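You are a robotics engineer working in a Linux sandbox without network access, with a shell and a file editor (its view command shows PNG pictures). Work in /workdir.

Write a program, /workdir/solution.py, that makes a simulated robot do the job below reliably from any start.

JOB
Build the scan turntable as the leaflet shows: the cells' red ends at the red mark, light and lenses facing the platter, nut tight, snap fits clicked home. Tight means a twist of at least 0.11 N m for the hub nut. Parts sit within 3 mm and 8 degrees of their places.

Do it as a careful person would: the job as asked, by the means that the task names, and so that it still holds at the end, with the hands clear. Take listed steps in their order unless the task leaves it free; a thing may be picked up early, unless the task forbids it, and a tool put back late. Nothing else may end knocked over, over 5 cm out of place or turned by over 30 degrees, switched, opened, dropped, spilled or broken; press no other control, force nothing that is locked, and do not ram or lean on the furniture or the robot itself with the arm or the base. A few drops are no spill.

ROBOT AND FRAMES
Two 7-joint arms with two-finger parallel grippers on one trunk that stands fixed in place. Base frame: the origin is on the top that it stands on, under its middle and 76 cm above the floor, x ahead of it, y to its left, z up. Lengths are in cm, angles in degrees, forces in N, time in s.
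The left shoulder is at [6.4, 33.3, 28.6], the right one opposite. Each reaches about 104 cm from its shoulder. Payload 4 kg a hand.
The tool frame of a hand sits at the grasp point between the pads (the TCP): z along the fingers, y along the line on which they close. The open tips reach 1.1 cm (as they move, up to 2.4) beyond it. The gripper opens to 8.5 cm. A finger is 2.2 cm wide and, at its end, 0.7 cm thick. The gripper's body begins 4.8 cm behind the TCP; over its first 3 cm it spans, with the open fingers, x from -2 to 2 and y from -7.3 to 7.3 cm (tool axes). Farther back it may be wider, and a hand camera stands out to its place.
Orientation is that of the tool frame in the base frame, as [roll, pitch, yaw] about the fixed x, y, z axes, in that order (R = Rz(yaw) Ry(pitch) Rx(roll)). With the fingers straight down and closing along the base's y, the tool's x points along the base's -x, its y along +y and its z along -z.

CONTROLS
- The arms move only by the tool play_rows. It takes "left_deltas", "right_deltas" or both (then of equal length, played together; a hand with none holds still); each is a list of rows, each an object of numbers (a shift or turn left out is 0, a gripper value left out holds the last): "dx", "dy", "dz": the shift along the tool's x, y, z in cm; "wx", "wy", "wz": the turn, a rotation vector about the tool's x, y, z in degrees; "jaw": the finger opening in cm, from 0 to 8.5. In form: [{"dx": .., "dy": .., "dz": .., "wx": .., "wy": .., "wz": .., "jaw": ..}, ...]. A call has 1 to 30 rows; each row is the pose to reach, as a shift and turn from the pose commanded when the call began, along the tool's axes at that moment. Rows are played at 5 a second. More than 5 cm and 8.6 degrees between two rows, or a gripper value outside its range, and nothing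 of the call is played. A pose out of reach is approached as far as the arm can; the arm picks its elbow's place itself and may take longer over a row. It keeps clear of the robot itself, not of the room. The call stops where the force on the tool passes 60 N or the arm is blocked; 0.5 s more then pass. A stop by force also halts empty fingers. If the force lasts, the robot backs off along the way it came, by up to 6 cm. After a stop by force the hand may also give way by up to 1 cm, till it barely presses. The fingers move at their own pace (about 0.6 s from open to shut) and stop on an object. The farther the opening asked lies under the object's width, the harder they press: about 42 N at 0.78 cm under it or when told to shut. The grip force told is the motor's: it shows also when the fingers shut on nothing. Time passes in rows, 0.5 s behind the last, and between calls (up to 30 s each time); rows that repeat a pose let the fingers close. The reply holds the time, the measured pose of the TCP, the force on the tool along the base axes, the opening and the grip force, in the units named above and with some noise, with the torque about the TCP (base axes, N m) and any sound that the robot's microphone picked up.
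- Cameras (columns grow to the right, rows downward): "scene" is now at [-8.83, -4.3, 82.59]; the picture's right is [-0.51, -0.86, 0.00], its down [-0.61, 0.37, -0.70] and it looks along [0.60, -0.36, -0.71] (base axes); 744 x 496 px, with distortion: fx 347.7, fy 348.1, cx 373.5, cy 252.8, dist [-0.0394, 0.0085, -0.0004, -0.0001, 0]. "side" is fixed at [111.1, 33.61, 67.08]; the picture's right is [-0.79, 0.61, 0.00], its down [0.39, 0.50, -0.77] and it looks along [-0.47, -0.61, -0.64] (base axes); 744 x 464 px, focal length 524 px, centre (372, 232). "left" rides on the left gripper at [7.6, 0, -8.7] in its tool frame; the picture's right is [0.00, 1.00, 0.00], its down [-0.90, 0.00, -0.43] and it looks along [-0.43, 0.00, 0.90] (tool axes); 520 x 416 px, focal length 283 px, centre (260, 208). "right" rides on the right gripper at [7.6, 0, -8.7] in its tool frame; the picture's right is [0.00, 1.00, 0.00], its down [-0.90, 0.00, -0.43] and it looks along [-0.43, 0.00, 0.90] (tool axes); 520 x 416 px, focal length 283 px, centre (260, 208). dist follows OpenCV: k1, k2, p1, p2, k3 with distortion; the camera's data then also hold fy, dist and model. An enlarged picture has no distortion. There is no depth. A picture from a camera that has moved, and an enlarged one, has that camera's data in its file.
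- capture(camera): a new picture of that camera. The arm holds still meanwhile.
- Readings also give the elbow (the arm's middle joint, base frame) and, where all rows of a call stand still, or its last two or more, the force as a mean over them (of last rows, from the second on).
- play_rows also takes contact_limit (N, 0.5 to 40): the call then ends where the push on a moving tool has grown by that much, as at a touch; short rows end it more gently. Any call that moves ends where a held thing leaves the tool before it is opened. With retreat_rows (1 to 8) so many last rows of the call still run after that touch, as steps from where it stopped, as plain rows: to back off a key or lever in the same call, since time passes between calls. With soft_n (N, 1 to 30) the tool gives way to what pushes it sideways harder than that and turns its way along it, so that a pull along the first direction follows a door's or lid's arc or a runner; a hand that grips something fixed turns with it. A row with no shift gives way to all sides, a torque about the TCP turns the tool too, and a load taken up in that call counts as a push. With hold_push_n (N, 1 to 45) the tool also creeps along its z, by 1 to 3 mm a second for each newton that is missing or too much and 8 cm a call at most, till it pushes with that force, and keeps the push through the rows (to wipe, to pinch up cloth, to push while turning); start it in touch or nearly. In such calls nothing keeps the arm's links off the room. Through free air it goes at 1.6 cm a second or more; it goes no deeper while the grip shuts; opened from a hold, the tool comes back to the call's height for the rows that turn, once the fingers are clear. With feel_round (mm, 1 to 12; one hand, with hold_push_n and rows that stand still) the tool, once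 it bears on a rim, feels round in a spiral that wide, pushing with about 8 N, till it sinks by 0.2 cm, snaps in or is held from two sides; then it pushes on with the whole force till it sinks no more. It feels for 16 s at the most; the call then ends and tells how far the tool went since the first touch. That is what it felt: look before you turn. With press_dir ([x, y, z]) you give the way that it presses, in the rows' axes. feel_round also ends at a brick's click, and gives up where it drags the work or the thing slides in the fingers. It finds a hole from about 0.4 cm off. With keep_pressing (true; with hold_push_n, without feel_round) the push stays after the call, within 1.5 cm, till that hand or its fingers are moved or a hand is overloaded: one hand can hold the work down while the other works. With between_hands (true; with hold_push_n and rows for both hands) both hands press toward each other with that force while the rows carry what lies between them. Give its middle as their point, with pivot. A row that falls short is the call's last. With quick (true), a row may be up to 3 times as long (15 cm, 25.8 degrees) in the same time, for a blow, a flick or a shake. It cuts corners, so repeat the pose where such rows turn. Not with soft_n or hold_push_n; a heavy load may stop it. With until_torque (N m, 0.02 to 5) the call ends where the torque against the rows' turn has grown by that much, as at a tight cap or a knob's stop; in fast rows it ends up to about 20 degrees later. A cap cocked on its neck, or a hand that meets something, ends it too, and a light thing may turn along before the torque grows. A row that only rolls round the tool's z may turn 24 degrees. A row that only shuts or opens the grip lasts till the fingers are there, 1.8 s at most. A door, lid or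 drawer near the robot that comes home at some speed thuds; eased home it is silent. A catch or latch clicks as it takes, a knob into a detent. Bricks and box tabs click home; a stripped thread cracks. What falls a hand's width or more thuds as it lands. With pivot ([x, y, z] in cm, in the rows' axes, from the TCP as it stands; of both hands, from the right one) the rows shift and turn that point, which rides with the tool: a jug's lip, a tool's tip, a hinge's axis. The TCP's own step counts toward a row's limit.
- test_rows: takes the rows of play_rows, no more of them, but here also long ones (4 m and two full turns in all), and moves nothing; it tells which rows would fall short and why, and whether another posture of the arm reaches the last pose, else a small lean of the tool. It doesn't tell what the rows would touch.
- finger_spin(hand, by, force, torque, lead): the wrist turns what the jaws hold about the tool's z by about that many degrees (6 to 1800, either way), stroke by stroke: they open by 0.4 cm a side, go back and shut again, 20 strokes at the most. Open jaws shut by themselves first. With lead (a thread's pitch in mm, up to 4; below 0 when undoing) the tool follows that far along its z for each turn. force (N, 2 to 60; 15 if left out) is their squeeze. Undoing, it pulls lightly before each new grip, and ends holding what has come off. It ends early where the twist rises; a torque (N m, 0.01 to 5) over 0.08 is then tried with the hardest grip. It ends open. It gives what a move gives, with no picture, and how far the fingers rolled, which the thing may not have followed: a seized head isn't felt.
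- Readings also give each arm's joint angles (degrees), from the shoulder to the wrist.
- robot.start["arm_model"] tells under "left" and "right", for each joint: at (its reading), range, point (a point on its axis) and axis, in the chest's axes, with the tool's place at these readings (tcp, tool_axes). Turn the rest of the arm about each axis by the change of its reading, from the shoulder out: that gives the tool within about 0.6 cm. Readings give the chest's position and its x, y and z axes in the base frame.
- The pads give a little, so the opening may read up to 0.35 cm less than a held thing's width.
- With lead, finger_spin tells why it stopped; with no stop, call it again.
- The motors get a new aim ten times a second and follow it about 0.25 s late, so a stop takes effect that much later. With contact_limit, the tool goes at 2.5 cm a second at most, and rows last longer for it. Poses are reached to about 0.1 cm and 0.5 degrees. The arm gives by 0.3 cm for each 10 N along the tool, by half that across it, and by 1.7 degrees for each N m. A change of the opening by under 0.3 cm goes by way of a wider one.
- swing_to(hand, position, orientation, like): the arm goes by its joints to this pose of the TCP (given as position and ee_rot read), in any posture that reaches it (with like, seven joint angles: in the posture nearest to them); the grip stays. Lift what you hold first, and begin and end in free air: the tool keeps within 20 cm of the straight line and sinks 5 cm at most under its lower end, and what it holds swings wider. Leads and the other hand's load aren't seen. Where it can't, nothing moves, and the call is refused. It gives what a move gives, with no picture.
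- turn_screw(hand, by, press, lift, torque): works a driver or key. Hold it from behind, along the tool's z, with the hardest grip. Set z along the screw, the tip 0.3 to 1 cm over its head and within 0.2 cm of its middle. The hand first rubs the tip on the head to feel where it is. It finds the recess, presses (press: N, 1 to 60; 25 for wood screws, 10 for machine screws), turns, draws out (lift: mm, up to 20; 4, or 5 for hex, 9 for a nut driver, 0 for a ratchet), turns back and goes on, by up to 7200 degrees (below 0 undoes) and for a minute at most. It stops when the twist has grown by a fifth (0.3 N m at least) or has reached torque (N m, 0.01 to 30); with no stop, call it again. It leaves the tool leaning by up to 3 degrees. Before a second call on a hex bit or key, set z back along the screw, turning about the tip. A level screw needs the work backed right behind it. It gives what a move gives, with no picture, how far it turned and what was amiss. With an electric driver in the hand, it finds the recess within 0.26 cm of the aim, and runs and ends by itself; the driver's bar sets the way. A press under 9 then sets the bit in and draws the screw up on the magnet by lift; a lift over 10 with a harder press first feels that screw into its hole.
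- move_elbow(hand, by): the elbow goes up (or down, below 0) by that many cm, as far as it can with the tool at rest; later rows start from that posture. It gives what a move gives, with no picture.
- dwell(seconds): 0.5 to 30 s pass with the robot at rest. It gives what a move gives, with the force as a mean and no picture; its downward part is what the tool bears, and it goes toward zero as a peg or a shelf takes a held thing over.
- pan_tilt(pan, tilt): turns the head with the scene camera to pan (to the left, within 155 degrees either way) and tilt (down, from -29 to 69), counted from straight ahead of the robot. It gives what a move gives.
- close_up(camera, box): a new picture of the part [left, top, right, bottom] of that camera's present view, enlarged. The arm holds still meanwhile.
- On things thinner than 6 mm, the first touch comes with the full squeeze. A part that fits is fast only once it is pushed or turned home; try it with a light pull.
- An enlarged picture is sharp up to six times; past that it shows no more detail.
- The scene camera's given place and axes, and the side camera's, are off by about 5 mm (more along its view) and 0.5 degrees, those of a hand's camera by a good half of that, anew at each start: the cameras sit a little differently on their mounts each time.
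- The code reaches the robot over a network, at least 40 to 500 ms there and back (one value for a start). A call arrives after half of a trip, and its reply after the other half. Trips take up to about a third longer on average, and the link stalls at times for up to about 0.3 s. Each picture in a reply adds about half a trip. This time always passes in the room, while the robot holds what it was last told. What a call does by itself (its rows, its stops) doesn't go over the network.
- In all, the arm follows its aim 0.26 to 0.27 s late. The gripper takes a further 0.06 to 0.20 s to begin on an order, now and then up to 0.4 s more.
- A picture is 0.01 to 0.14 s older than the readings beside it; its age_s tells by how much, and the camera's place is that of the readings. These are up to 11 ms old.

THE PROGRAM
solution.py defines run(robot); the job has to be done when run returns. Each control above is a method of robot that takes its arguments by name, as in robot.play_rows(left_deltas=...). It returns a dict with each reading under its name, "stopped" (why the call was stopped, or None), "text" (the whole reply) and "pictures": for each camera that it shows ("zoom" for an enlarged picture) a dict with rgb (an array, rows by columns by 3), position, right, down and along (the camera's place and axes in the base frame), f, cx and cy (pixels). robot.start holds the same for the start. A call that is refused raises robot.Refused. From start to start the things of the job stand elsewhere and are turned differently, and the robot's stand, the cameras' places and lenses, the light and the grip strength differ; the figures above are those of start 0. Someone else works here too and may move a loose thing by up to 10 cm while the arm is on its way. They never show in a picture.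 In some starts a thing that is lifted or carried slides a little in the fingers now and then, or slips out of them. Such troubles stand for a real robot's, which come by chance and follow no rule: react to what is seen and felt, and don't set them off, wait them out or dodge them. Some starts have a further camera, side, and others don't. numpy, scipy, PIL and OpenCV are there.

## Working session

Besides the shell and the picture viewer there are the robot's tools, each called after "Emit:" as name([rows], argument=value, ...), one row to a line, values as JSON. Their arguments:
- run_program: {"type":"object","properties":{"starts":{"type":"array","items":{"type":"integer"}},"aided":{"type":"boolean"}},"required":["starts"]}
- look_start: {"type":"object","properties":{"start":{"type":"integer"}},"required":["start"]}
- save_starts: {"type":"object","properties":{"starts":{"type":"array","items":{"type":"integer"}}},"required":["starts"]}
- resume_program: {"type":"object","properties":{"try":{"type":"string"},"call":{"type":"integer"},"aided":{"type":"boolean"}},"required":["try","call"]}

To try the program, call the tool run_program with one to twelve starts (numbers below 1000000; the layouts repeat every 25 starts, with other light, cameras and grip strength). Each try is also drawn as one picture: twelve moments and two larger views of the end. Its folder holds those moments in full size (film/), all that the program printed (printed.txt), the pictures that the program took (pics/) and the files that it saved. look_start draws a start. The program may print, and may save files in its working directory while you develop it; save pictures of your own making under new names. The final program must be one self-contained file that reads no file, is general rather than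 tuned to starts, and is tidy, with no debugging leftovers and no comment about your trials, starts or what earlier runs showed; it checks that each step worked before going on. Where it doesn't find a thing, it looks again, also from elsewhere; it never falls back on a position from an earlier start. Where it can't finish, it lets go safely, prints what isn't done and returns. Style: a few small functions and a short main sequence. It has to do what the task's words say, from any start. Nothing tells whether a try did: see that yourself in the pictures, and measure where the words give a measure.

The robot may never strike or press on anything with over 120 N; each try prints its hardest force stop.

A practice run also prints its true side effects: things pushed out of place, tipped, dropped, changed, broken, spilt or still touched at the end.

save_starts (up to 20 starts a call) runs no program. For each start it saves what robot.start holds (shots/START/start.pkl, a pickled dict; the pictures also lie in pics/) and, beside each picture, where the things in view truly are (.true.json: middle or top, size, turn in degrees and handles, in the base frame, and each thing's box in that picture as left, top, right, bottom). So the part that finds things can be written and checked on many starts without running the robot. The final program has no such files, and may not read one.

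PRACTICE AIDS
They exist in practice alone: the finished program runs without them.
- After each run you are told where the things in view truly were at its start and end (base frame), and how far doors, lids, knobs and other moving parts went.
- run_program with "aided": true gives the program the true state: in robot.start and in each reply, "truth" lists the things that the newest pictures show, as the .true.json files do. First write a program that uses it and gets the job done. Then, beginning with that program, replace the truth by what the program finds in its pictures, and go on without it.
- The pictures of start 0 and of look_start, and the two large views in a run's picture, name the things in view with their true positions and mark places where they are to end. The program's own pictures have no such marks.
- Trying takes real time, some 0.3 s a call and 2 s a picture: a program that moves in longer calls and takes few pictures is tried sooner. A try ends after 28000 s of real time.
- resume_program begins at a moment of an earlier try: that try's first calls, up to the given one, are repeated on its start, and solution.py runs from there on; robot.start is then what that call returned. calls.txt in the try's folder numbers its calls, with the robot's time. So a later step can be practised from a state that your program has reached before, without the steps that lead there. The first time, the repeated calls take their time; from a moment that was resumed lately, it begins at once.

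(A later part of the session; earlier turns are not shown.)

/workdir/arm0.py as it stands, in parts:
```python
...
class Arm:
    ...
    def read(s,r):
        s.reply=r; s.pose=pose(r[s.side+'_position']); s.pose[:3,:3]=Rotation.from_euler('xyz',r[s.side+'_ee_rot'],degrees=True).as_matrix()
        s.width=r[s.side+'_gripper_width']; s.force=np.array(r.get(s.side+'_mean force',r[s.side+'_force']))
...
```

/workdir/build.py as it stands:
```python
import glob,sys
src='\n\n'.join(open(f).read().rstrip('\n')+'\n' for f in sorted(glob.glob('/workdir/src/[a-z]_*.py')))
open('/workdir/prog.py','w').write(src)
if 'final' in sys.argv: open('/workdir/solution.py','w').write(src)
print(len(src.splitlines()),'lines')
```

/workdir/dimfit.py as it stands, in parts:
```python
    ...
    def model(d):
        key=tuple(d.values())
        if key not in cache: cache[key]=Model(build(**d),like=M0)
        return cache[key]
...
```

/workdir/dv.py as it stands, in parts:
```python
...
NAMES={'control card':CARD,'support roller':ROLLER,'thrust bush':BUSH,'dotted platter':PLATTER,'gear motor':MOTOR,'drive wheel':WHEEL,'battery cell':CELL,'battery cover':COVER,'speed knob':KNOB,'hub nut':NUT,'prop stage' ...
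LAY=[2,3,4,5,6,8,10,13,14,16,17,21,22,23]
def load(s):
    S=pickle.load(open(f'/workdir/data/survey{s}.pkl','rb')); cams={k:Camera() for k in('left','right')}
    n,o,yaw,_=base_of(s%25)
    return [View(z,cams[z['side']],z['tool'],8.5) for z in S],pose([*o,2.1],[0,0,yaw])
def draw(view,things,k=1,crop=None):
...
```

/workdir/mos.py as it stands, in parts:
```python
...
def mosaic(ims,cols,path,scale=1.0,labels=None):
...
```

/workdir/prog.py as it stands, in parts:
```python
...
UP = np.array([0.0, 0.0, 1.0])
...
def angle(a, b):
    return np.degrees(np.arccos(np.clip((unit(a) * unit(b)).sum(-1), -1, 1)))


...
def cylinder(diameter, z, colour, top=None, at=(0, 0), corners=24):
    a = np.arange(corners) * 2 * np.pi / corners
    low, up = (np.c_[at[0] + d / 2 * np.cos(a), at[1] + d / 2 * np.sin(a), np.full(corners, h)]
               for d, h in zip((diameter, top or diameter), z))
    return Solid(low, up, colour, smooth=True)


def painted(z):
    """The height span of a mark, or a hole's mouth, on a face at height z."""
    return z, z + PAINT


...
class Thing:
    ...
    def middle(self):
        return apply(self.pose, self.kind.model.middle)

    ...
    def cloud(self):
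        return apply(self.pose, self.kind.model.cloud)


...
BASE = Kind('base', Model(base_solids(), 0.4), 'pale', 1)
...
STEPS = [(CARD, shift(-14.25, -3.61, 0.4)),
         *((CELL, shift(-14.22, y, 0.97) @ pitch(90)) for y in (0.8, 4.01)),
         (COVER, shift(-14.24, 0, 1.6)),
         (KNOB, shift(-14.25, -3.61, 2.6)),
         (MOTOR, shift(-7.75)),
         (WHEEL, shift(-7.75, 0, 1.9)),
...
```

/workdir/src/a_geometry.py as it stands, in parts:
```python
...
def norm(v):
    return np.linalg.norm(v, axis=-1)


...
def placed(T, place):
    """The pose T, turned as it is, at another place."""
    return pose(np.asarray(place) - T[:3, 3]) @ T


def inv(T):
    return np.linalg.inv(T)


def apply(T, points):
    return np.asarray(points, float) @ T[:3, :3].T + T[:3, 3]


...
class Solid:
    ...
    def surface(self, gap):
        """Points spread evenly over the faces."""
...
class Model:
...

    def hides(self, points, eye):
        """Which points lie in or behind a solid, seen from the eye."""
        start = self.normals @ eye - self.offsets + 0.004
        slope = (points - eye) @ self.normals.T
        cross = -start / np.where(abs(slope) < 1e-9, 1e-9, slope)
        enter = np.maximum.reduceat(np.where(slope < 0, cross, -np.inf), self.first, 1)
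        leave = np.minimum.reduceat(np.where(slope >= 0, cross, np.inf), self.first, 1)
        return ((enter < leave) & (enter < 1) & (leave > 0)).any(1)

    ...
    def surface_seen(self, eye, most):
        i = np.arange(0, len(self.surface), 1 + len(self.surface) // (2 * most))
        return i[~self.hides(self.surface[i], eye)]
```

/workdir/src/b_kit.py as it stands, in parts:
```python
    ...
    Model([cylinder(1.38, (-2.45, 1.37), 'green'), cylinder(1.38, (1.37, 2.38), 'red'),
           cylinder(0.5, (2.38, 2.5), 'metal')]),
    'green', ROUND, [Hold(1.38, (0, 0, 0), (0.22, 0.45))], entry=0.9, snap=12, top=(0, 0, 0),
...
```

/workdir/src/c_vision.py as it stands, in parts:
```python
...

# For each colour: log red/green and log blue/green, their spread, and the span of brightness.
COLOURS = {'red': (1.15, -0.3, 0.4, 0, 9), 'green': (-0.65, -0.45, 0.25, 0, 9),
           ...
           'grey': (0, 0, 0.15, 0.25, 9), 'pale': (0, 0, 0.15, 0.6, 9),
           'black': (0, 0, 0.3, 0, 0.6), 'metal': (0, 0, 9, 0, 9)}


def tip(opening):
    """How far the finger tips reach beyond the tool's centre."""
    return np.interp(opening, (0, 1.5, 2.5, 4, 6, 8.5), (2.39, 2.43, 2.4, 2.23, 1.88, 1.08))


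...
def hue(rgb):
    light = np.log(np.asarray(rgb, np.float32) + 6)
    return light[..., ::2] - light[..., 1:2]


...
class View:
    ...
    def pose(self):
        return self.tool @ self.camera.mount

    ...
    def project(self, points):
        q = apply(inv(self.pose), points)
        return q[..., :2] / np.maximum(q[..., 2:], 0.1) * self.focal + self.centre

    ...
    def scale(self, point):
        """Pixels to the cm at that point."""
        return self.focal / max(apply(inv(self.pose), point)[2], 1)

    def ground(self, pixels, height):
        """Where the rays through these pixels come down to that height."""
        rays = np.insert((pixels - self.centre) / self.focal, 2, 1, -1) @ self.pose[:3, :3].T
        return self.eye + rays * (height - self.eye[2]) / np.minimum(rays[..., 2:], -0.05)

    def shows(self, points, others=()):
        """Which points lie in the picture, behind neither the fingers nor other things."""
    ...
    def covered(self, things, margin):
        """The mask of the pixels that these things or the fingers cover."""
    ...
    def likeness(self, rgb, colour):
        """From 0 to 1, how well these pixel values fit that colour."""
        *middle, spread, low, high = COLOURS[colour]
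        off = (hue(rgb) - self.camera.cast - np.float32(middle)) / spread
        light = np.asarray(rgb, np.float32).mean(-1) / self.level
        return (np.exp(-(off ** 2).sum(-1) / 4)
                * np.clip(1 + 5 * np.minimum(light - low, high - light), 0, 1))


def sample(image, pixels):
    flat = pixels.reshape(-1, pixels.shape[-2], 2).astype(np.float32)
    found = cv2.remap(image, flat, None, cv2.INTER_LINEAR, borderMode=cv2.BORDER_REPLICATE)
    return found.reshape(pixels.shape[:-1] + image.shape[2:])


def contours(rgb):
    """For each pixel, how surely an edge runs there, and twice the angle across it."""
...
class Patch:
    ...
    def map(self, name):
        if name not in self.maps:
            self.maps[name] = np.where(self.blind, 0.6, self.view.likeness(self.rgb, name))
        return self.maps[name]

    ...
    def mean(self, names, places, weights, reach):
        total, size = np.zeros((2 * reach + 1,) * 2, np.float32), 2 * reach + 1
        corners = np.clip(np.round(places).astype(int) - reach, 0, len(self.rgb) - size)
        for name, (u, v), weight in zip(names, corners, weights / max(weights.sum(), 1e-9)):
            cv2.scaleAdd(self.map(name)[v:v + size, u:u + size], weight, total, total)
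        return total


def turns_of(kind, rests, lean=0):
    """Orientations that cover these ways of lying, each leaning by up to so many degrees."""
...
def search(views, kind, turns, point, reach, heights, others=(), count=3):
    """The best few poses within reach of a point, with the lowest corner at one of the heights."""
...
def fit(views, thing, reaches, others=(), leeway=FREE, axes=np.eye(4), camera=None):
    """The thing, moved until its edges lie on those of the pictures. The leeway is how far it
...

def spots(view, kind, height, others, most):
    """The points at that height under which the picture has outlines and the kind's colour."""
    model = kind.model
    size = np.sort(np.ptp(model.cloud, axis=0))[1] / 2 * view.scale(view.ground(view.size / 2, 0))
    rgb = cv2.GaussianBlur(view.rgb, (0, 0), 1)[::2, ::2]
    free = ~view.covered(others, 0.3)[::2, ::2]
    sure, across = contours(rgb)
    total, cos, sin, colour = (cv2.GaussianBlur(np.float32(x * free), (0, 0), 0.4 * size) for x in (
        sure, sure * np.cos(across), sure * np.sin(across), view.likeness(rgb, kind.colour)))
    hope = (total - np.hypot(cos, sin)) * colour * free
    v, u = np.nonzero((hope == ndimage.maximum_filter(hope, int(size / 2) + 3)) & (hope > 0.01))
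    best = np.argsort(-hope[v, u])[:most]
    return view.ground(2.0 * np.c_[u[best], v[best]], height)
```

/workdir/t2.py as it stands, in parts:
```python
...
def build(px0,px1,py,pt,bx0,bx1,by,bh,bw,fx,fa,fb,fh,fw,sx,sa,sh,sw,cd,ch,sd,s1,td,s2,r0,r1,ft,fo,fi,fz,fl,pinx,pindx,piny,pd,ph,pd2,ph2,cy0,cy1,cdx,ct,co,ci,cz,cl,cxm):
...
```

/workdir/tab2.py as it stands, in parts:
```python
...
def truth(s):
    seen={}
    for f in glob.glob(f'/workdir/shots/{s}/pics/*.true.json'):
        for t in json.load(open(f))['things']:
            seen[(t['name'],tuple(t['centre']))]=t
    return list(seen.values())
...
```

```bash
cd /workdir && cat > src/d_bench.py <<'E'
# ---------------------------------------------------------------- the bench

GRID = 0.125
BENCH_CORNER, BENCH_CELLS = np.array([-72.0, -40.0]), (720, 1152)


def grown(grid, cm):
    size = 2 * int(round(cm / GRID)) + 1
    shape = cv2.MORPH_ELLIPSE if cm < 1.5 else cv2.MORPH_RECT
    return cv2.dilate(grid, cv2.getStructuringElement(shape, (size, size)))


def opened(mask, cm):
    return grown(1 - grown(np.uint8(~mask), cm / 2), cm / 2) > 0


def depth_in(mask):
    """For each cell of the mask, the distance to its border."""
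    return cv2.distanceTransform(np.uint8(mask), cv2.DIST_L2, 3) * GRID


class Bench:
    """Maps of the bench round the base: where the mat lies, and where unknown things stand."""

    def __init__(self, base, views, pillars):
        self.frame, self.pillars = placed(base.pose, base.pose[:3, 3] * [1, 1, 0]), pillars
        self.mat_top = base.cloud[:, 2].min()
        seen, wood = np.zeros((2, *BENCH_CELLS), np.uint8)
        for view in views:
            window, shown, rgb = self.plan_view(view, [])
            seen[window] |= shown
            wood[window] |= shown & (view.likeness(rgb, 'wood') > 0.6)
        self.table = np.zeros(BENCH_CELLS, np.uint8)
        cv2.fillConvexPoly(self.table, cv2.convexHull(cv2.findNonZero(
            np.uint8(opened(wood > 0, 0.7)))), 1)
        patches = ndimage.label(opened((self.table & seen) > wood, 9))[0]
        self.mat = patches == patches[self.cells(base.middle)]
        self.clutter, self.seen = np.zeros((2, *BENCH_CELLS), bool)
        self.note(views, [base])

    def cells(self, points):
        """The rows and columns of the maps that lie under these points."""
        at = np.round((apply(inv(self.frame), points)[..., :2] - BENCH_CORNER) / GRID).astype(int)
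        return at[..., 1].clip(0, BENCH_CELLS[0] - 1), at[..., 0].clip(0, BENCH_CELLS[1] - 1)

    def places(self, rows, columns):
        x, y = BENCH_CORNER
        return apply(self.frame, np.stack([x + GRID * columns, y + GRID * rows,
                                           self.mat_top + 0 * rows], -1))

    def floor(self, point):
        return self.mat_top * self.mat[self.cells(point)]

    def plan_view(self, view, things):
        """The window of the maps that a view takes in, which cells it shows, and their colours."""
        corners = view.ground(view.size * [[0, 0], [0, 1], [1, 0], [1, 1]], self.mat_top)
        window = tuple(slice(i.min(), i.max() + 1) for i in self.cells(corners))
        pixels = view.project(self.places(*np.mgrid[window]))
        shown = view.inside(pixels) & (sample(np.uint8(view.covered(things, 0.3)), pixels) == 0)
        blur = max(0.8, 0.06 * view.scale(corners.mean(0)))
        return window, shown, sample(cv2.GaussianBlur(view.rgb, (0, 0), blur), pixels)

    def note(self, views, things):
        """Maps anew what these views show: clutter stands where none of them shows bare ground."""
        seen, bare = np.zeros((2, *BENCH_CELLS), bool)
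        on_mat, on_table = depth_in(~self.mat) < 0.8, depth_in(self.mat) < 0.8
        for view in views:
            window, shown, rgb = self.plan_view(view, things)
            seen[window] |= shown
            bare[window] |= shown & (on_mat[window] & (view.likeness(rgb, 'mat') > 0.5)
                                     | on_table[window] & (view.likeness(rgb, 'wood') > 0.5))
        odd = seen & ~bare & (self.table > 0)
        odd = np.where(on_table, opened(odd, 1.2), opened(odd, 0.25))
        self.clutter[seen], self.seen = odd[seen], self.seen | seen
        for thing in things:
            self.clutter[self.stamp(np.zeros(BENCH_CELLS, np.float32), thing) > 0] = False

    def stamp(self, heights, thing):
        """Raises a height map by the solids of a thing."""
        for solid in thing.kind.model.solids:
            corners = apply(thing.pose, np.vstack([solid.lower, solid.upper]))
            rows, columns = self.cells(corners)
            window = heights[rows.min():rows.max() + 1, columns.min():columns.max() + 1]
            outline = cv2.convexHull(np.int32(np.c_[columns - columns.min(), rows - rows.min()]))
            np.maximum(window, cv2.fillConvexPoly(np.zeros_like(window), outline,
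                                                  corners[:, 2].max()), out=window)
        return heights

    def clutter_heights(self):
        """Unknown things are taken to be about as high as they are wide."""
        high = grown(np.minimum(1 + 2 * depth_in(self.clutter), 28), 4)
        return np.float32(self.mat_top * self.mat + high * self.clutter)

    def terrain(self, things):
        heights = self.clutter_heights()
        for thing in (*things, *self.pillars):
            self.stamp(heights, thing)
        return Terrain(self, heights)


class Terrain:
    """The height of everything on the bench, with a narrow and a wide margin round it."""

    def __init__(self, bench, heights):
        self.bench, self.narrow, self.wide = bench, grown(heights, 0.125), grown(heights, 1.25)

    def above(self, points, wide=True):
        """By how much the lowest of these points clears what is under it."""
        heights = self.wide if wide else self.narrow
        return (points[..., 2] - heights[self.bench.cells(points)]).min(-1)

    def free_places(self, room):
        """Places on the mat with so much bare room round them."""
        free = depth_in(self.bench.mat & (self.narrow < self.bench.mat_top + 0.1)) > room
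        return self.bench.places(*(16 * i for i in np.nonzero(free[::16, ::16])))


def identify(views, bench, wanted, known):
    """Finds as many as it can of the wanted kinds, at rest on the bench, among known things."""
    hopes, tall = [], bench.clutter_heights() > 12
    for kind in dict.fromkeys(wanted):
        turns, found = turns_of(kind, kind.rests), []
        for view in views:
            for point in spots(view, kind, bench.mat_top + kind.model.middle[2], known, 4):
                cell = bench.cells(point)
                if grown(bench.table, 2)[cell] and not tall[cell]:
                    found += search([view], kind, turns, point, 1.2 + 0.4 * kind.model.radius,
                                    [bench.floor(point)], known, count=1)
        for thing in sorted(found, key=lambda thing: -thing.score)[:4 + 3 * wanted.count(kind)]:
            showing = [view for view in views if view.shows(thing.cloud[::9], known).mean() > 0.7]
            if showing:
                hopes.append(fit(showing, thing, (0.4, 0.3, 0.2, 0.15, 0.1), known,
                                 (1, 1, 0.3, 4, 4, 10)))
    things, wanted = [], list(wanted)
    for thing in sorted(hopes, key=lambda thing: -thing.score):
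        if thing.kind in wanted and not any(overlap(thing, other) for other in things):
            wanted.remove(thing.kind)
            things.append(thing)
    return things


def overlap(a, b):
    """Whether two things claim much the same room."""
    a, b = sorted((a, b), key=lambda thing: thing.kind.model.radius)
    inside = b.kind.model.holds(apply(inv(b.pose), a.cloud), 0.4)
    return inside.mean() > 0.3
E
python - <<'E'
s=open('/workdir/src/a_geometry.py').read()
s=s.replace('''    def hides(self, points, eye):''','''    def holds(self, points, margin=0):
        """Which points lie in a solid."""
        outside = np.maximum.reduceat(points @ self.normals.T - self.offsets, self.first, 1)
        return (outside < margin).any(1)

    def hides(self, points, eye):''')
open('/workdir/src/a_geometry.py','w').write(s)
s=open('/workdir/src/c_vision.py').read()
s=s.replace("'black': (0, 0, 0.3, 0, 0.6),","'mat': (-0.03, -0.02, 0.15, 0, 9), 'black': (0, 0, 0.3, 0, 0.6),")
s=s.replace('''def spots(''','''def colour_cast(views, base):
    """The hue in which the views show the plate of the base, which is a neutral grey."""
    plate = apply(base.pose, [(x, y, 0) for x in range(-9, 11) for y in (-6, 6)])
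    return np.median(np.vstack([hue(sample(view.rgb, view.project(plate)))[view.shows(plate)]
                                for view in views]), axis=0)


def spots(''')
open('/workdir/src/c_vision.py','w').write(s)
E
python build.py; cat > t8.py <<'E'
from dv import *
ims=[]; stats={}
for s in map(int,sys.argv[1:]) if sys.argv[1:] else LAY:
    V,B=load(s); cam=V[2].camera; V=[v for v in V if v.camera is cam]; t0=time.time()
    base=fit([v for v in V if v.shows(apply(B,BASE.model.cloud)).mean()>.15],Thing(BASE,B),(.6,.5,.4,.3,.2,.15,.1,.1,.08),leeway=(1,1,.3,.01,.01,3),camera=cam)
    cam.cast=colour_cast(V,base)
    bench=Bench(base,V,[]); t1=time.time()
    things=identify(V[1:],bench,[k for k,_ in STEPS],[base]); t2=time.time()
    bench.note(V,[base]+things)
    out=[]
    for t in things:
        tr=[x for x in truth(s) if NAMES.get(x['name']) is t.kind]
        d=min([norm((t.middle-x['centre'])[:2]) for x in tr],default=0)
        out.append(f"{t.kind.name.split()[-1][:4]} {t.score:.2f}"+(f" !{d:.1f}" if d>.5 else ''))
        for v in V[1:]:
            m=t.kind.model; f=m.surface_seen(apply(inv(t.pose),v.eye),200); P=apply(t.pose,m.surface[f]); k=v.shows(P)
            if k.mean()>.9 and d<.5:
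                rgb=sample(v.rgb,v.project(P))
                for c in set(m.colours[f]): stats.setdefault((t.kind.name,str(c)),[]).append(np.median(np.c_[hue(rgb)-cam.cast,rgb.mean(1)/v.level][m.colours[f]==c],0))
    print(s,f'{base.score:.2f} {t1-t0:.0f}+{t2-t1:.0f}s',len(things),cam.cast,' '.join(out))
    H=bench.terrain([base]+things).narrow; im=cv2.applyColorMap(np.uint8(np.sqrt(H/28).clip(0,1)*255),cv2.COLORMAP_TURBO)[...,::-1]; im[bench.table==0]//=2; im[~bench.seen]//=2
    ims.append(im[::-1])
    pickle.dump((base.pose,cam.mount,cam.cast,[(t.kind.name,t.pose,t.score) for t in things]),open(f'data/found{s}.pkl','wb'))
mosaic(ims[:6],3,'pics/m.png',.45)
for k,v in sorted(stats.items()): print(k,np.percentile(v,[3,50,97],axis=0).T.round(2).tolist())
E
python t8.py
```

```text
860 lines
2 0.68 1+25s 17 [-0.05 -0.01] stag 0.92 plat 0.77 roll 0.76 cove 0.75 roll 0.75 cell 0.74 cell 0.74 nut 0.73 !55.2 moto 0.71 !0.6 ligh 0.70 whee 0.70 card 0.66 mast 0.64 knob 0.61 roll 0.60 head 0.51 bush 0.51
3 0.71 1+28s 17 [-0.02 -0.01] ligh 0.88 stag 0.80 moto 0.80 plat 0.78 nut 0.75 !32.0 roll 0.75 cove 0.69 whee 0.68 cell 0.66 card 0.65 head 0.64 cell 0.60 roll 0.59 !30.9 knob 0.58 roll 0.57 bush 0.51 mast 0.45 !21.3
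4 0.64 1+27s 17 [ 0.04 -0.05] ligh 0.89 plat 0.78 roll 0.76 mast 0.76 cove 0.74 cell 0.74 nut 0.69 roll 0.67 card 0.67 whee 0.63 bush 0.63 cell 0.63 head 0.55 roll 0.53 moto 0.49 !75.9 knob 0.34 stag 0.25 !72.9
5 0.70 1+27s 17 [ 0.02 -0.04] stag 0.90 cove 0.85 moto 0.82 !0.6 card 0.79 mast 0.78 plat 0.76 roll 0.73 cell 0.73 nut 0.72 roll 0.71 ligh 0.70 cell 0.70 whee 0.67 roll 0.55 bush 0.53 knob 0.53 head 0.47
6 0.63 1+26s 17 [-0.01 -0.04] moto 0.79 !0.8 plat 0.76 bush 0.71 ligh 0.71 roll 0.70 cove 0.69 roll 0.69 nut 0.62 cell 0.61 card 0.61 head 0.60 mast 0.59 cell 0.56 stag 0.55 roll 0.52 whee 0.48 knob 0.48 !0.6
8 0.65 1+27s 16 [0.01 0.  ] mast 0.83 moto 0.81 !0.7 card 0.78 roll 0.73 plat 0.72 roll 0.70 cell 0.69 nut 0.67 cell 0.67 ligh 0.61 knob 0.54 !34.6 whee 0.54 head 0.52 roll 0.51 stag 0.22 !20.5 bush 0.22 !34.2
10 0.68 1+31s 17 [-0.06  0.01] plat 0.80 roll 0.79 whee 0.77 cell 0.72 cove 0.71 bush 0.71 nut 0.70 card 0.68 moto 0.68 cell 0.59 roll 0.59 ligh 0.58 knob 0.55 roll 0.54 !31.5 head 0.53 stag 0.48 !43.7 mast 0.32 !46.5
13 0.64 1+30s 17 [ 0.01 -0.05] ligh 0.86 mast 0.78 roll 0.74 plat 0.72 cove 0.72 cell 0.71 nut 0.69 whee 0.67 moto 0.64 cell 0.63 card 0.62 roll 0.55 roll 0.53 !63.9 head 0.52 bush 0.47 knob 0.46 stag 0.44 !86.4
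14 0.67 1+27s 17 [-0.03 -0.01] stag 0.83 roll 0.79 plat 0.79 nut 0.76 mast 0.75 cove 0.72 cell 0.72 ligh 0.71 whee 0.71 cell 0.71 roll 0.71 bush 0.70 card 0.64 knob 0.63 moto 0.63 head 0.61 roll 0.56
16 0.71 1+26s 17 [-0.02 -0.01] moto 0.82 !0.6 mast 0.82 stag 0.79 plat 0.78 nut 0.75 !57.5 roll 0.73 cell 0.72 cove 0.69 card 0.68 roll 0.68 whee 0.67 cell 0.62 ligh 0.59 head 0.58 roll 0.56 bush 0.54 knob 0.41
17 0.66 1+26s 17 [-0.04 -0.01] ligh 0.82 plat 0.79 moto 0.79 roll 0.77 roll 0.76 nut 0.74 whee 0.74 cell 0.72 cove 0.71 card 0.64 mast 0.61 !85.6 roll 0.61 knob 0.52 bush 0.50 stag 0.40 !50.0 head 0.39 cell 0.35 !21.0
21 0.70 1+26s 17 [-0.04  0.02] nut 0.93 !9.6 ligh 0.90 stag 0.87 roll 0.82 mast 0.81 plat 0.78 cell 0.73 cove 0.73 roll 0.72 cell 0.68 moto 0.67 roll 0.60 head 0.57 bush 0.57 whee 0.55 card 0.54 knob 0.44
22 0.66 1+28s 17 [ 0.02 -0.04] ligh 0.88 mast 0.82 card 0.77 moto 0.76 plat 0.76 nut 0.71 cove 0.69 whee 0.67 cell 0.66 roll 0.62 cell 0.57 roll 0.54 knob 0.49 roll 0.48 !30.7 bush 0.45 head 0.44 stag 0.28 !22.8
23 0.68 1+29s 17 [-0.02 -0.02] moto 0.83 mast 0.79 plat 0.79 card 0.77 roll 0.76 head 0.73 cell 0.73 cell 0.71 cove 0.71 ligh 0.69 roll 0.66 nut 0.65 !53.6 roll 0.57 bush 0.52 whee 0.48 knob 0.47 stag 0.42
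('bush', 'brass') [[0.05, 0.17, 0.35], [-1.22, -0.66, -0.42], [0.34, 0.76, 1.05]]
('bush', 'metal') [[0.02, 0.1, 0.55], [-1.56, -0.34, -0.01], [0.15, 0.47, 1.1]]
('camera head', 'blue') [[-0.17, -0.12, 0.06], [0.0, 0.16, 0.21], [0.45, 0.56, 0.75]]
('camera head', 'pale') [[-0.15, 0.01, 0.02], [-0.01, -0.0, 0.19], [0.49, 1.36, 1.64]]
('cell', 'green') [[-0.67, -0.58, -0.51], [-0.5, -0.4, -0.37], [0.41, 0.46, 0.5]]
('cell', 'metal') [[0.13, 0.49, 1.02], [-0.08, 0.0, 0.02], [0.38, 0.65, 0.84]]
('cell', 'red') [[0.85, 1.02, 1.17], [-0.22, -0.13, -0.05], [0.38, 0.43, 0.53]]
('control card', 'green') [[-0.93, -0.36, -0.27], [-0.48, -0.23, -0.18], [0.31, 0.46, 0.55]]
('control card', 'metal') [[-0.09, -0.05, -0.04], [-0.06, -0.02, 0.0], [0.38, 0.5, 0.71]]
('cover', 'blue') [[-0.24, -0.13, -0.13], [0.18, 0.18, 0.24], [0.44, 0.57, 0.62]]
('cover', 'metal') [[-0.06, -0.03, 0.21], [-0.31, 0.01, 0.03], [0.29, 0.44, 0.74]]
('drive wheel', 'red') [[0.82, 0.89, 0.99], [-0.52, -0.37, -0.21], [0.34, 0.39, 0.46]]
('knob', 'yellow') [[0.11, 0.21, 0.27], [-1.49, -0.81, -0.3], [0.48, 0.59, 0.7]]
('light', 'black') [[-0.02, 0.0, 0.27], [-0.28, 0.0, 0.02], [0.21, 0.38, 0.49]]
('light', 'grey') [[-0.0, 0.02, 0.18], [-0.19, -0.04, -0.01], [0.68, 0.85, 1.15]]
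('light', 'pale') [[0.02, 0.02, 0.02], [-0.03, -0.03, -0.0], [1.03, 1.32, 1.59]]
('mast', 'metal') [[-0.03, 0.17, 0.34], [-0.61, -0.15, 0.01], [0.46, 0.66, 0.85]]
('motor', 'grey') [[-0.02, -0.01, 0.01], [0.02, 0.03, 0.04], [0.46, 0.59, 0.78]]
('motor', 'metal') [[0.08, 0.16, 0.2], [-0.59, -0.41, -0.26], [0.35, 0.51, 0.56]]
('nut', 'grey') [[-0.02, -0.01, -0.0], [0.01, 0.02, 0.02], [0.54, 0.6, 0.68]]
('platter', 'black') [[0.0, 0.01, 0.01], [0.02, 0.03, 0.03], [0.35, 0.4, 0.42]]
('platter', 'metal') [[-0.19, -0.01, 0.02], [-0.09, -0.01, 0.03], [0.02, 0.03, 0.32]]
('roller', 'metal') [[0.03, 0.06, 0.12], [-0.14, -0.07, -0.03], [0.36, 0.45, 0.57]]
('roller', 'pale') [[0.02, 0.03, 0.03], [-0.05, -0.04, -0.04], [0.7, 0.79, 0.85]]
('stage', 'grey') [[-0.01, 0.0, 0.12], [-0.08, 0.03, 0.03], [0.42, 0.52, 0.63]]/workdir/t8.py:21: RuntimeWarning: invalid value encountered in sqrt
  H=bench.terrain([base]+things).narrow; im=cv2.applyColorMap(np.uint8(np.sqrt(H/28).clip(0,1)*255),cv2.COLORMAP_TURBO)[...,::-1]; im[bench.table==0]//=2; im[~bench.seen]//=2
/workdir/t8.py:21: RuntimeWarning: invalid value encountered in cast
  H=bench.terrain([base]+things).narrow; im=cv2.applyColorMap(np.uint8(np.sqrt(H/28).clip(0,1)*255),cv2.COLORMAP_TURBO)[...,::-1]; im[bench.table==0]//=2; im[~bench.seen]//=2
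```

View /workdir/pics/m.png

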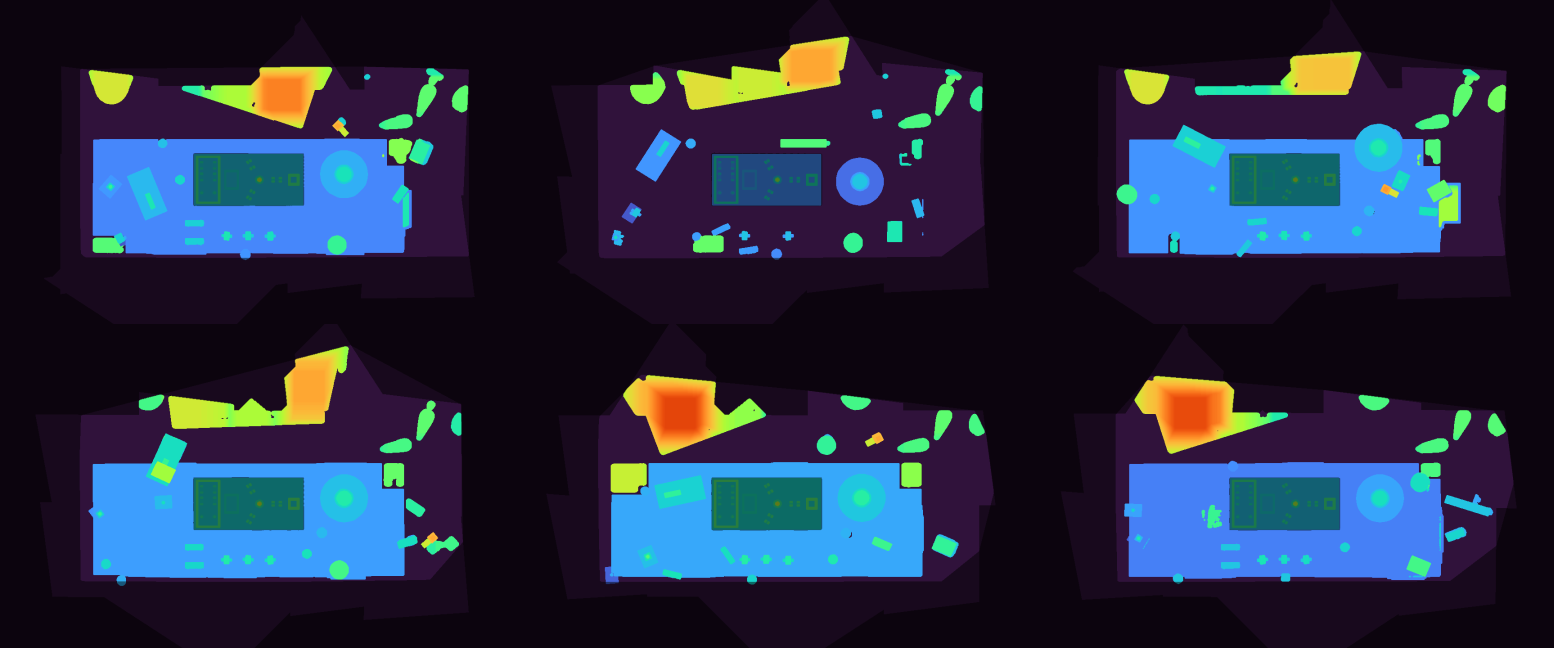

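```bash
cd /workdir && python - <<'E'
s=open('/workdir/src/d_bench.py').read()
s=s.replace('''        self.mat = patches == patches[self.cells(base.middle)]
''','''        self.mat = squared(patches == patches[self.cells(base.middle)])
''').replace('''class Bench:''','''def squared(mask):
    """The upright rectangle that most of the mask's border runs along."""
    lines = [mask.any(1), mask.any(0)]
    rows, columns = (slice(int(np.median(m.argmax(0))), len(m) - int(np.median(m[::-1].argmax(0))))
                     for m in (mask[:, lines[1]], mask[lines[0]].T))
    result = np.zeros_like(mask)
    result[rows, columns] = True
    return result


class Bench:''')
open('/workdir/src/d_bench.py','w').write(s)
s=open('/workdir/t8.py').read()
s=s.replace("leeway=(1,1,.3,.01,.01,3)","leeway=(1,1,.002,.01,.01,3)")
s=s.replace('''        out.append(f"{t.kind.name.split()[-1][:4]} {t.score:.2f}"+(f" !{d:.1f}" if d>.5 else ''))''','''        if d>1 or t.score<.5: out.append(f"{t.kind.name.split()[-1][:4]} {t.score:.2f}"+(f" !{d:.0f}" if d>1 else ''))
        if d>1:
            v=min(V[1:],key=lambda v:norm(v.project(t.middle)-[260,208])); bad.append(draw(v,[t],1,130)); lab.append(f'{s} {t.kind.name}')
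            x=tr[0]['centre']; v=min(V[1:],key=lambda v:norm(v.project(x)-[260,208])); bad.append(cv2.getRectSubPix(v.rgb,(130,130),tuple(v.project(x)))); lab.append('true')''')
s=s.replace("ims=[];","ims=[];bad=[];lab=[];").replace("mosaic(ims[:6],3,'pics/m.png',.45)","mosaic(ims[:6],3,'pics/h.png',.45)\nif bad: mosaic(bad,10,'pics/m.png',1,lab)").replace("for k,v in sorted(stats","if 0:\n  for k,v in sorted(stats")
open('/workdir/t8.py','w').write(s)
E
python build.py; python t8.py
```

```text
870 lines
2 0.67 1+27s 17 [-0.05 -0.01] nut 0.76 !55 moto 0.49 !50
3 0.67 1+29s 17 [-0.02 -0.01] nut 0.79 !32 roll 0.53 !31
4 0.64 1+30s 17 [ 0.04 -0.05] knob 0.49 moto 0.49 !76 stag 0.25 !73
5 0.70 1+31s 17 [ 0.02 -0.04] knob 0.49 head 0.47
6 0.63 1+29s 17 [-0.01 -0.04] nut 0.68 !14 whee 0.50 ligh 0.50 !57 knob 0.45
8 0.65 1+30s 17 [0.01 0.  ] knob 0.54 !35 bush 0.32 !35 stag 0.28 !68 cove 0.04 !70
10 0.69 1+33s 17 [-0.06  0.01] roll 0.52 !32 stag 0.48 !44 mast 0.32 !47
13 0.64 1+31s 17 [ 0.01 -0.05] roll 0.53 !31 stag 0.44 !86
14 0.67 1+29s 17 [-0.03 -0.01] 
16 0.71 1+28s 17 [-0.02 -0.01] nut 0.75 !57
17 0.66 1+29s 17 [-0.04 -0.01] mast 0.61 !86 stag 0.41 !50 head 0.40 cell 0.36 !21
21 0.70 1+27s 17 [-0.04  0.02] nut 0.93 !10
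22 0.65 1+29s 16 [ 0.02 -0.04] roll 0.48 !31 head 0.44
23 0.68 1+33s 17 [-0.02 -0.02] nut 0.65 !54 stag 0.42
```

View /workdir/pics/m.png

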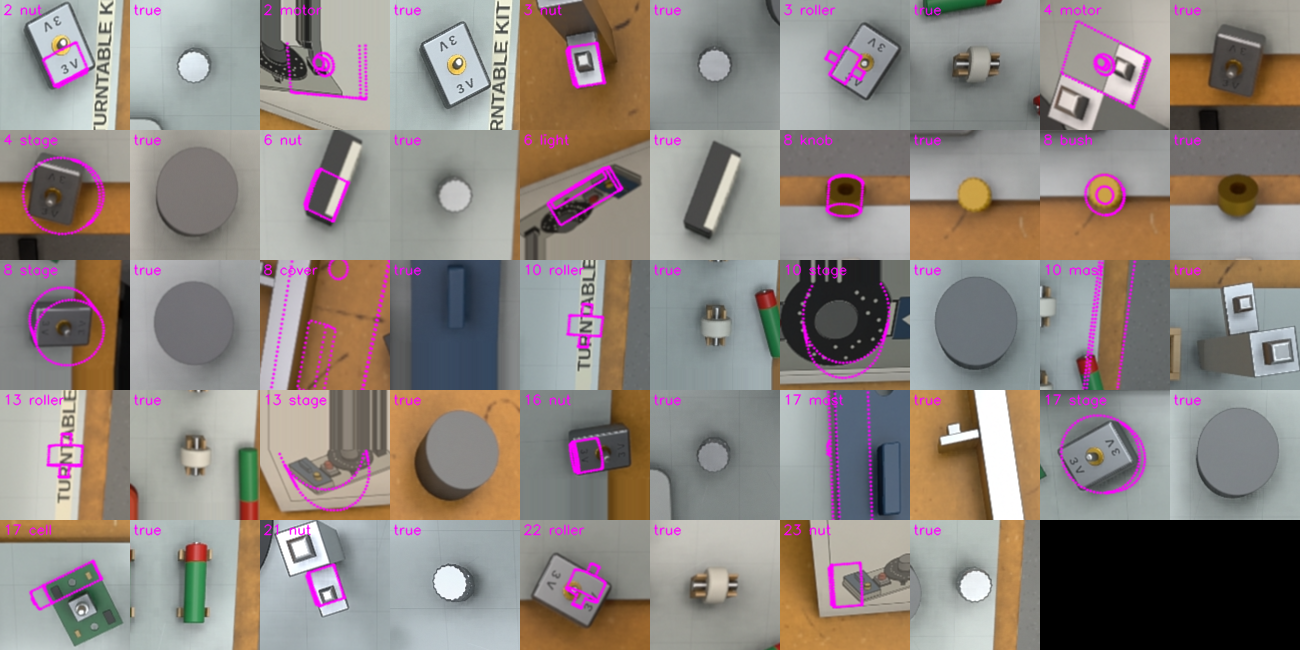

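```bash
cd /workdir && python - <<'E'
import re
s=open('/workdir/src/c_vision.py').read()
a=s.index("# For each colour"); b=s.index("def tip(")
s=s[:a]+'''# For each colour: its hue (log red/green, log blue/green), the spread of both, and the span of
# its brightness beside that of the picture's light places.
COLOURS = {'red': ((0.95, -0.27), (0.25, 0.25), (0, 9)),
           'green': ((-0.62, -0.38), (0.22, 0.22), (0, 9)),
           'blue': ((-0.22, 0.26), (0.14, 0.14), (0, 9)),
           'yellow': ((0.18, -1.0), (0.12, 0.45), (0, 9)),
           'wood': ((0.4, -0.85), (0.16, 0.26), (0, 9)),
           'mat': ((-0.03, -0.02), (0.13, 0.16), (0, 9)),
           'pale': ((0.02, -0.03), (0.1, 0.15), (0.6, 9)),
           'grey': ((0.02, 0), (0.1, 0.15), (0.2, 9)),
           'black': ((0.02, 0), (0.15, 0.2), (0, 0.55)),
           'metal': ((0.12, -0.2), (0.2, 0.4), (0, 9)),
           'hole': ((0, 0), (9, 9), (0, 9))}


'''+s[b:]
s=s.replace('''        *middle, spread, low, high = COLOURS[colour]
        off = (hue(rgb) - self.camera.cast - np.float32(middle)) / spread
''','''        middle, spread, (low, high) = np.float32(COLOURS[colour])
        off = (hue(rgb) - self.camera.cast - middle) / spread
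''')
a=s.index("def spots(")
s=s[:a]+'''def spots(view, kind, height, others, most):
    """The points at that height under which the picture has outlines and the kind's colour."""
    size = np.sort(np.ptp(kind.model.cloud, axis=0))[1] * view.scale(view.ground(view.size / 2, 0))
    rgb = cv2.GaussianBlur(view.rgb, (0, 0), 1)[::2, ::2]
    free = ~view.covered(others, 0.3)[::2, ::2]
    sure, across = contours(rgb)
    layers = sure, sure * np.cos(across), sure * np.sin(across), view.likeness(rgb, kind.colour)
    total, cos, sin, colour = (ndimage.gaussian_filter(ndimage.uniform_filter(
        layer * free, int(0.6 * size)), size / 12) for layer in layers)
    hope = np.sqrt(np.maximum(total - np.hypot(cos, sin), 0)) * colour * free
    v, u = np.nonzero((hope == ndimage.maximum_filter(hope, int(size / 3) + 3)) & (hope > 0.025))
    best = np.argsort(-hope[v, u])[:most]
    return view.ground(2.0 * np.c_[u[best], v[best]], height)
'''
open('/workdir/src/c_vision.py','w').write(s)
s=open('/workdir/src/b_kit.py').read()
s=s.replace("'brass'","'yellow'")
s=re.sub(r"painted\(([\d.]+)\), 'metal'",r"painted(\1), 'hole'",s).replace("cylinder(0.5, (2.38, 2.5), 'metal')","cylinder(0.5, (2.38, 2.5), 'hole')")
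open('/workdir/src/b_kit.py','w').write(s)
s=open('/workdir/src/d_bench.py').read()
a=s.index("def identify("); b=s.index("def overlap(")
s=s[:a]+'''def sightings(views, bench, kind, known):
    """Poses in which a part of this kind may be at rest on the bench, the likeliest first."""
    turns, found = turns_of(kind, kind.rests, 36 if kind.model.radius < 2 else 0), []
    near_table, bulky = grown(bench.table, 2), bench.bulky()
    for view in views:
        for point in spots(view, kind, bench.mat_top + kind.model.middle[2], known, 6):
            if near_table[bench.cells(point)]:
                found += search([view], kind, turns, point, 1.2 + 0.5 * kind.model.radius,
                                [bench.floor(point)], known, count=2)
    things = []
    for thing in sorted(found, key=lambda thing: -thing.score)[:16]:
        showing = [view for view in views if view.shows(thing.cloud[::9], known).mean() > 0.7]
        if showing:
            things.append(fit(showing, thing, (0.4, 0.3, 0.2, 0.15, 0.1), known,
                              (1, 1, 0.3, 4, 4, 10)))
            things[-1].score *= ((1 - 0.4 * bulky[bench.cells(thing.middle)])
                                 * (1 - 0.2 * (upset(kind, thing.pose) > 60)))
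    return sorted(things, key=lambda thing: -thing.score)


def upset(kind, T):
    """By how many degrees a part in the pose T is tipped from the way it sits in the build."""
    return abs(angle(T[:3, 2], UP) - angle(kind.rests[0][:3, 2], UP))


def identify(views, bench, wanted, known):
    """Finds the wanted kinds of part on the bench: first the large and plain ones, then the rest."""
    things, wanted, doubtful = [], list(wanted), []

    def adopt(candidates, least):
        for thing in sorted(candidates, key=lambda thing: -thing.score):
            if (thing.kind in wanted and thing.score > least
                    and not any(overlap(thing, other) for other in things)):
                wanted.remove(thing.kind)
                things.append(thing)

    for kind in sorted(dict.fromkeys(wanted), key=lambda kind: -kind.model.radius):
        candidates = sightings(views, bench, kind, known + things)
        adopt(candidates, 0.6)
        doubtful += candidates
    adopt(doubtful, 0.3)
    return things


'''+s[b:]
s=s.replace('''    def clutter_heights(self):''','''    def bulky(self):
        """The mask of the clutter that is too long to be a part."""
        labels = ndimage.label(self.clutter)[0]
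        sizes = [max(s.stop - s.start for s in box) for box in ndimage.find_objects(labels)]
        return np.array([0, *sizes])[labels] * GRID > 20

    def clutter_heights(self):''')
open('/workdir/src/d_bench.py','w').write(s)
s=open('/workdir/t8.py').read()
s=s.replace("    H=bench","""    for v in V[1:]:
        w,sh,rgb=bench.plan_view(v,[base]+things); k=sh&~bench.clutter[w]
        for n,m in (('mat',bench.mat[w]),('table',~bench.mat[w]&(bench.table[w]>0))):
            if (k&m).sum()>500: stats.setdefault((n,''),[]).extend((hue(rgb)-cam.cast)[k&m][::200])
    H=bench""").replace("if 0:\n  for k,v in sorted(stats.items()): print","for k,v in sorted(stats.items()):\n  if not k[1]: print")
open('/workdir/t8.py','w').write(s)
E
python build.py; (python t8.py 2 3 4 5 6 8 10 > o1.txt; cp pics/m.png pics/m1.png) & python t8.py 13 14 16 17 21 22 23; wait; cat o1.txt
```

```text
903 lines
13 0.63 1+86s 17 [ 0.01 -0.05] 
14 0.64 1+75s 17 [-0.03 -0.01] mast 0.64 !3
16 0.68 1+71s 17 [-0.02 -0.01] 
17 0.62 1+70s 17 [-0.04 -0.01] mast 0.43 head 0.39
21 0.65 1+73s 17 [-0.04  0.02] card 0.41
22 0.66 1+72s 17 [ 0.02 -0.04] head 0.45 mast 0.33 !28
23 0.65 1+71s 17 [-0.02 -0.02] 
('mat', '') [[-0.03, -0.02, 0.11], [-0.14, 0.0, 0.01]]
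('table', '') [[0.31, 0.34, 0.39], [-0.88, -0.56, -0.44]]
2 0.63 1+86s 17 [-0.05 -0.01] 
3 0.65 1+74s 16 [-0.02 -0.01] 
4 0.64 1+75s 17 [ 0.04 -0.05] moto 0.41
5 0.70 1+73s 16 [ 0.02 -0.04] roll 0.56 !51 head 0.50
6 0.63 1+74s 17 [-0.01 -0.04] mast 0.44
8 0.64 1+78s 16 [0.01 0.  ] ligh 0.55 !100
10 0.62 1+71s 17 [-0.06  0.01] ligh 0.51 !99 knob 0.41
('mat', '') [[-0.03, -0.02, 0.11], [-0.13, 0.0, 0.01]]
('table', '') [[0.31, 0.34, 0.39], [-0.87, -0.57, -0.42]]
```

```bash
cd /workdir && sed -i "s/'wood': ((0.4, -0.85), (0.16, 0.26), (0, 9))/'wood': ((0.35, -0.68), (0.12, 0.24), (0, 9))/" src/c_vision.py && python build.py && python -m cProfile -s tottime t8.py 3 5 8 10 2>&1 | head -32 | cut -c1-150
```

```text
903 lines
3 0.65 1+88s 16 [-0.02 -0.01] 
5 0.70 1+89s 16 [ 0.02 -0.04] roll 0.56 !51 head 0.50
8 0.64 1+87s 16 [0.01 0.  ] ligh 0.55 !100
10 0.62 1+86s 17 [-0.06  0.01] ligh 0.51 !99 knob 0.41
('mat', '') [[-0.03, -0.02, 0.04], [-0.06, 0.0, 0.01]]
('table', '') [[0.28, 0.34, 0.38], [-0.82, -0.55, -0.36]]
         240792512 function calls (240775439 primitive calls) in 357.349 seconds

   Ordered by: internal time

   ncalls  tottime  percall  cumtime  percall filename:lineno(function)
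 33296168   68.828    0.000   68.828    0.000 {scaleAdd}
   388862   52.496    0.000  140.532    0.000 prog.py:564(mean)
 10081423   26.288    0.000   26.288    0.000 {method 'reduce' of 'numpy.ufunc' objects}
   406703   16.216    0.000   30.479    0.000 prog.py:202(hides)
  7845859   14.085    0.000   44.007    0.000 _methods.py:117(_mean)
     2836   13.276    0.005  315.282    0.111 prog.py:588(search)
  2608431   11.868    0.000   12.383    0.000 prog.py:66(apply)
   814183   11.579    0.000   11.579    0.000 {method 'reduceat' of 'numpy.ufunc' objects}
  7814339   11.078    0.000   48.479    0.000 fromnumeric.py:3735(mean)
  7845859    8.108    0.000    9.138    0.000 _methods.py:75(_count_reduce_items)
    32142    7.362    0.000    7.362    0.000 {GaussianBlur}
   194431    7.074    0.000  213.224    0.001 prog.py:552(scores)
   883989    6.729    0.000   21.773    0.000 prog.py:463(project)
 33296168    6.484    0.000   13.889    0.000 prog.py:547(map)
  1173172    5.957    0.000   13.283    0.000 _linalg.py:557(inv)
     7285    3.257    0.000   10.822    0.001 prog.py:503(likeness)
   878612    3.230    0.000    4.080    0.000 _methods.py:98(_clip)
  8621074    2.917    0.000    2.917    0.000 {built-in method numpy.asanyarray}
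     4480    2.914    0.001    2.914    0.001 {built-in method scipy.ndimage._nd_image.correlate1d}
   200320    2.891    0.000   29.930    0.000 prog.py:211(edges_seen)
   600960    2.793    0.000    6.709    0.000 prog.py:212(<genexpr>)
```

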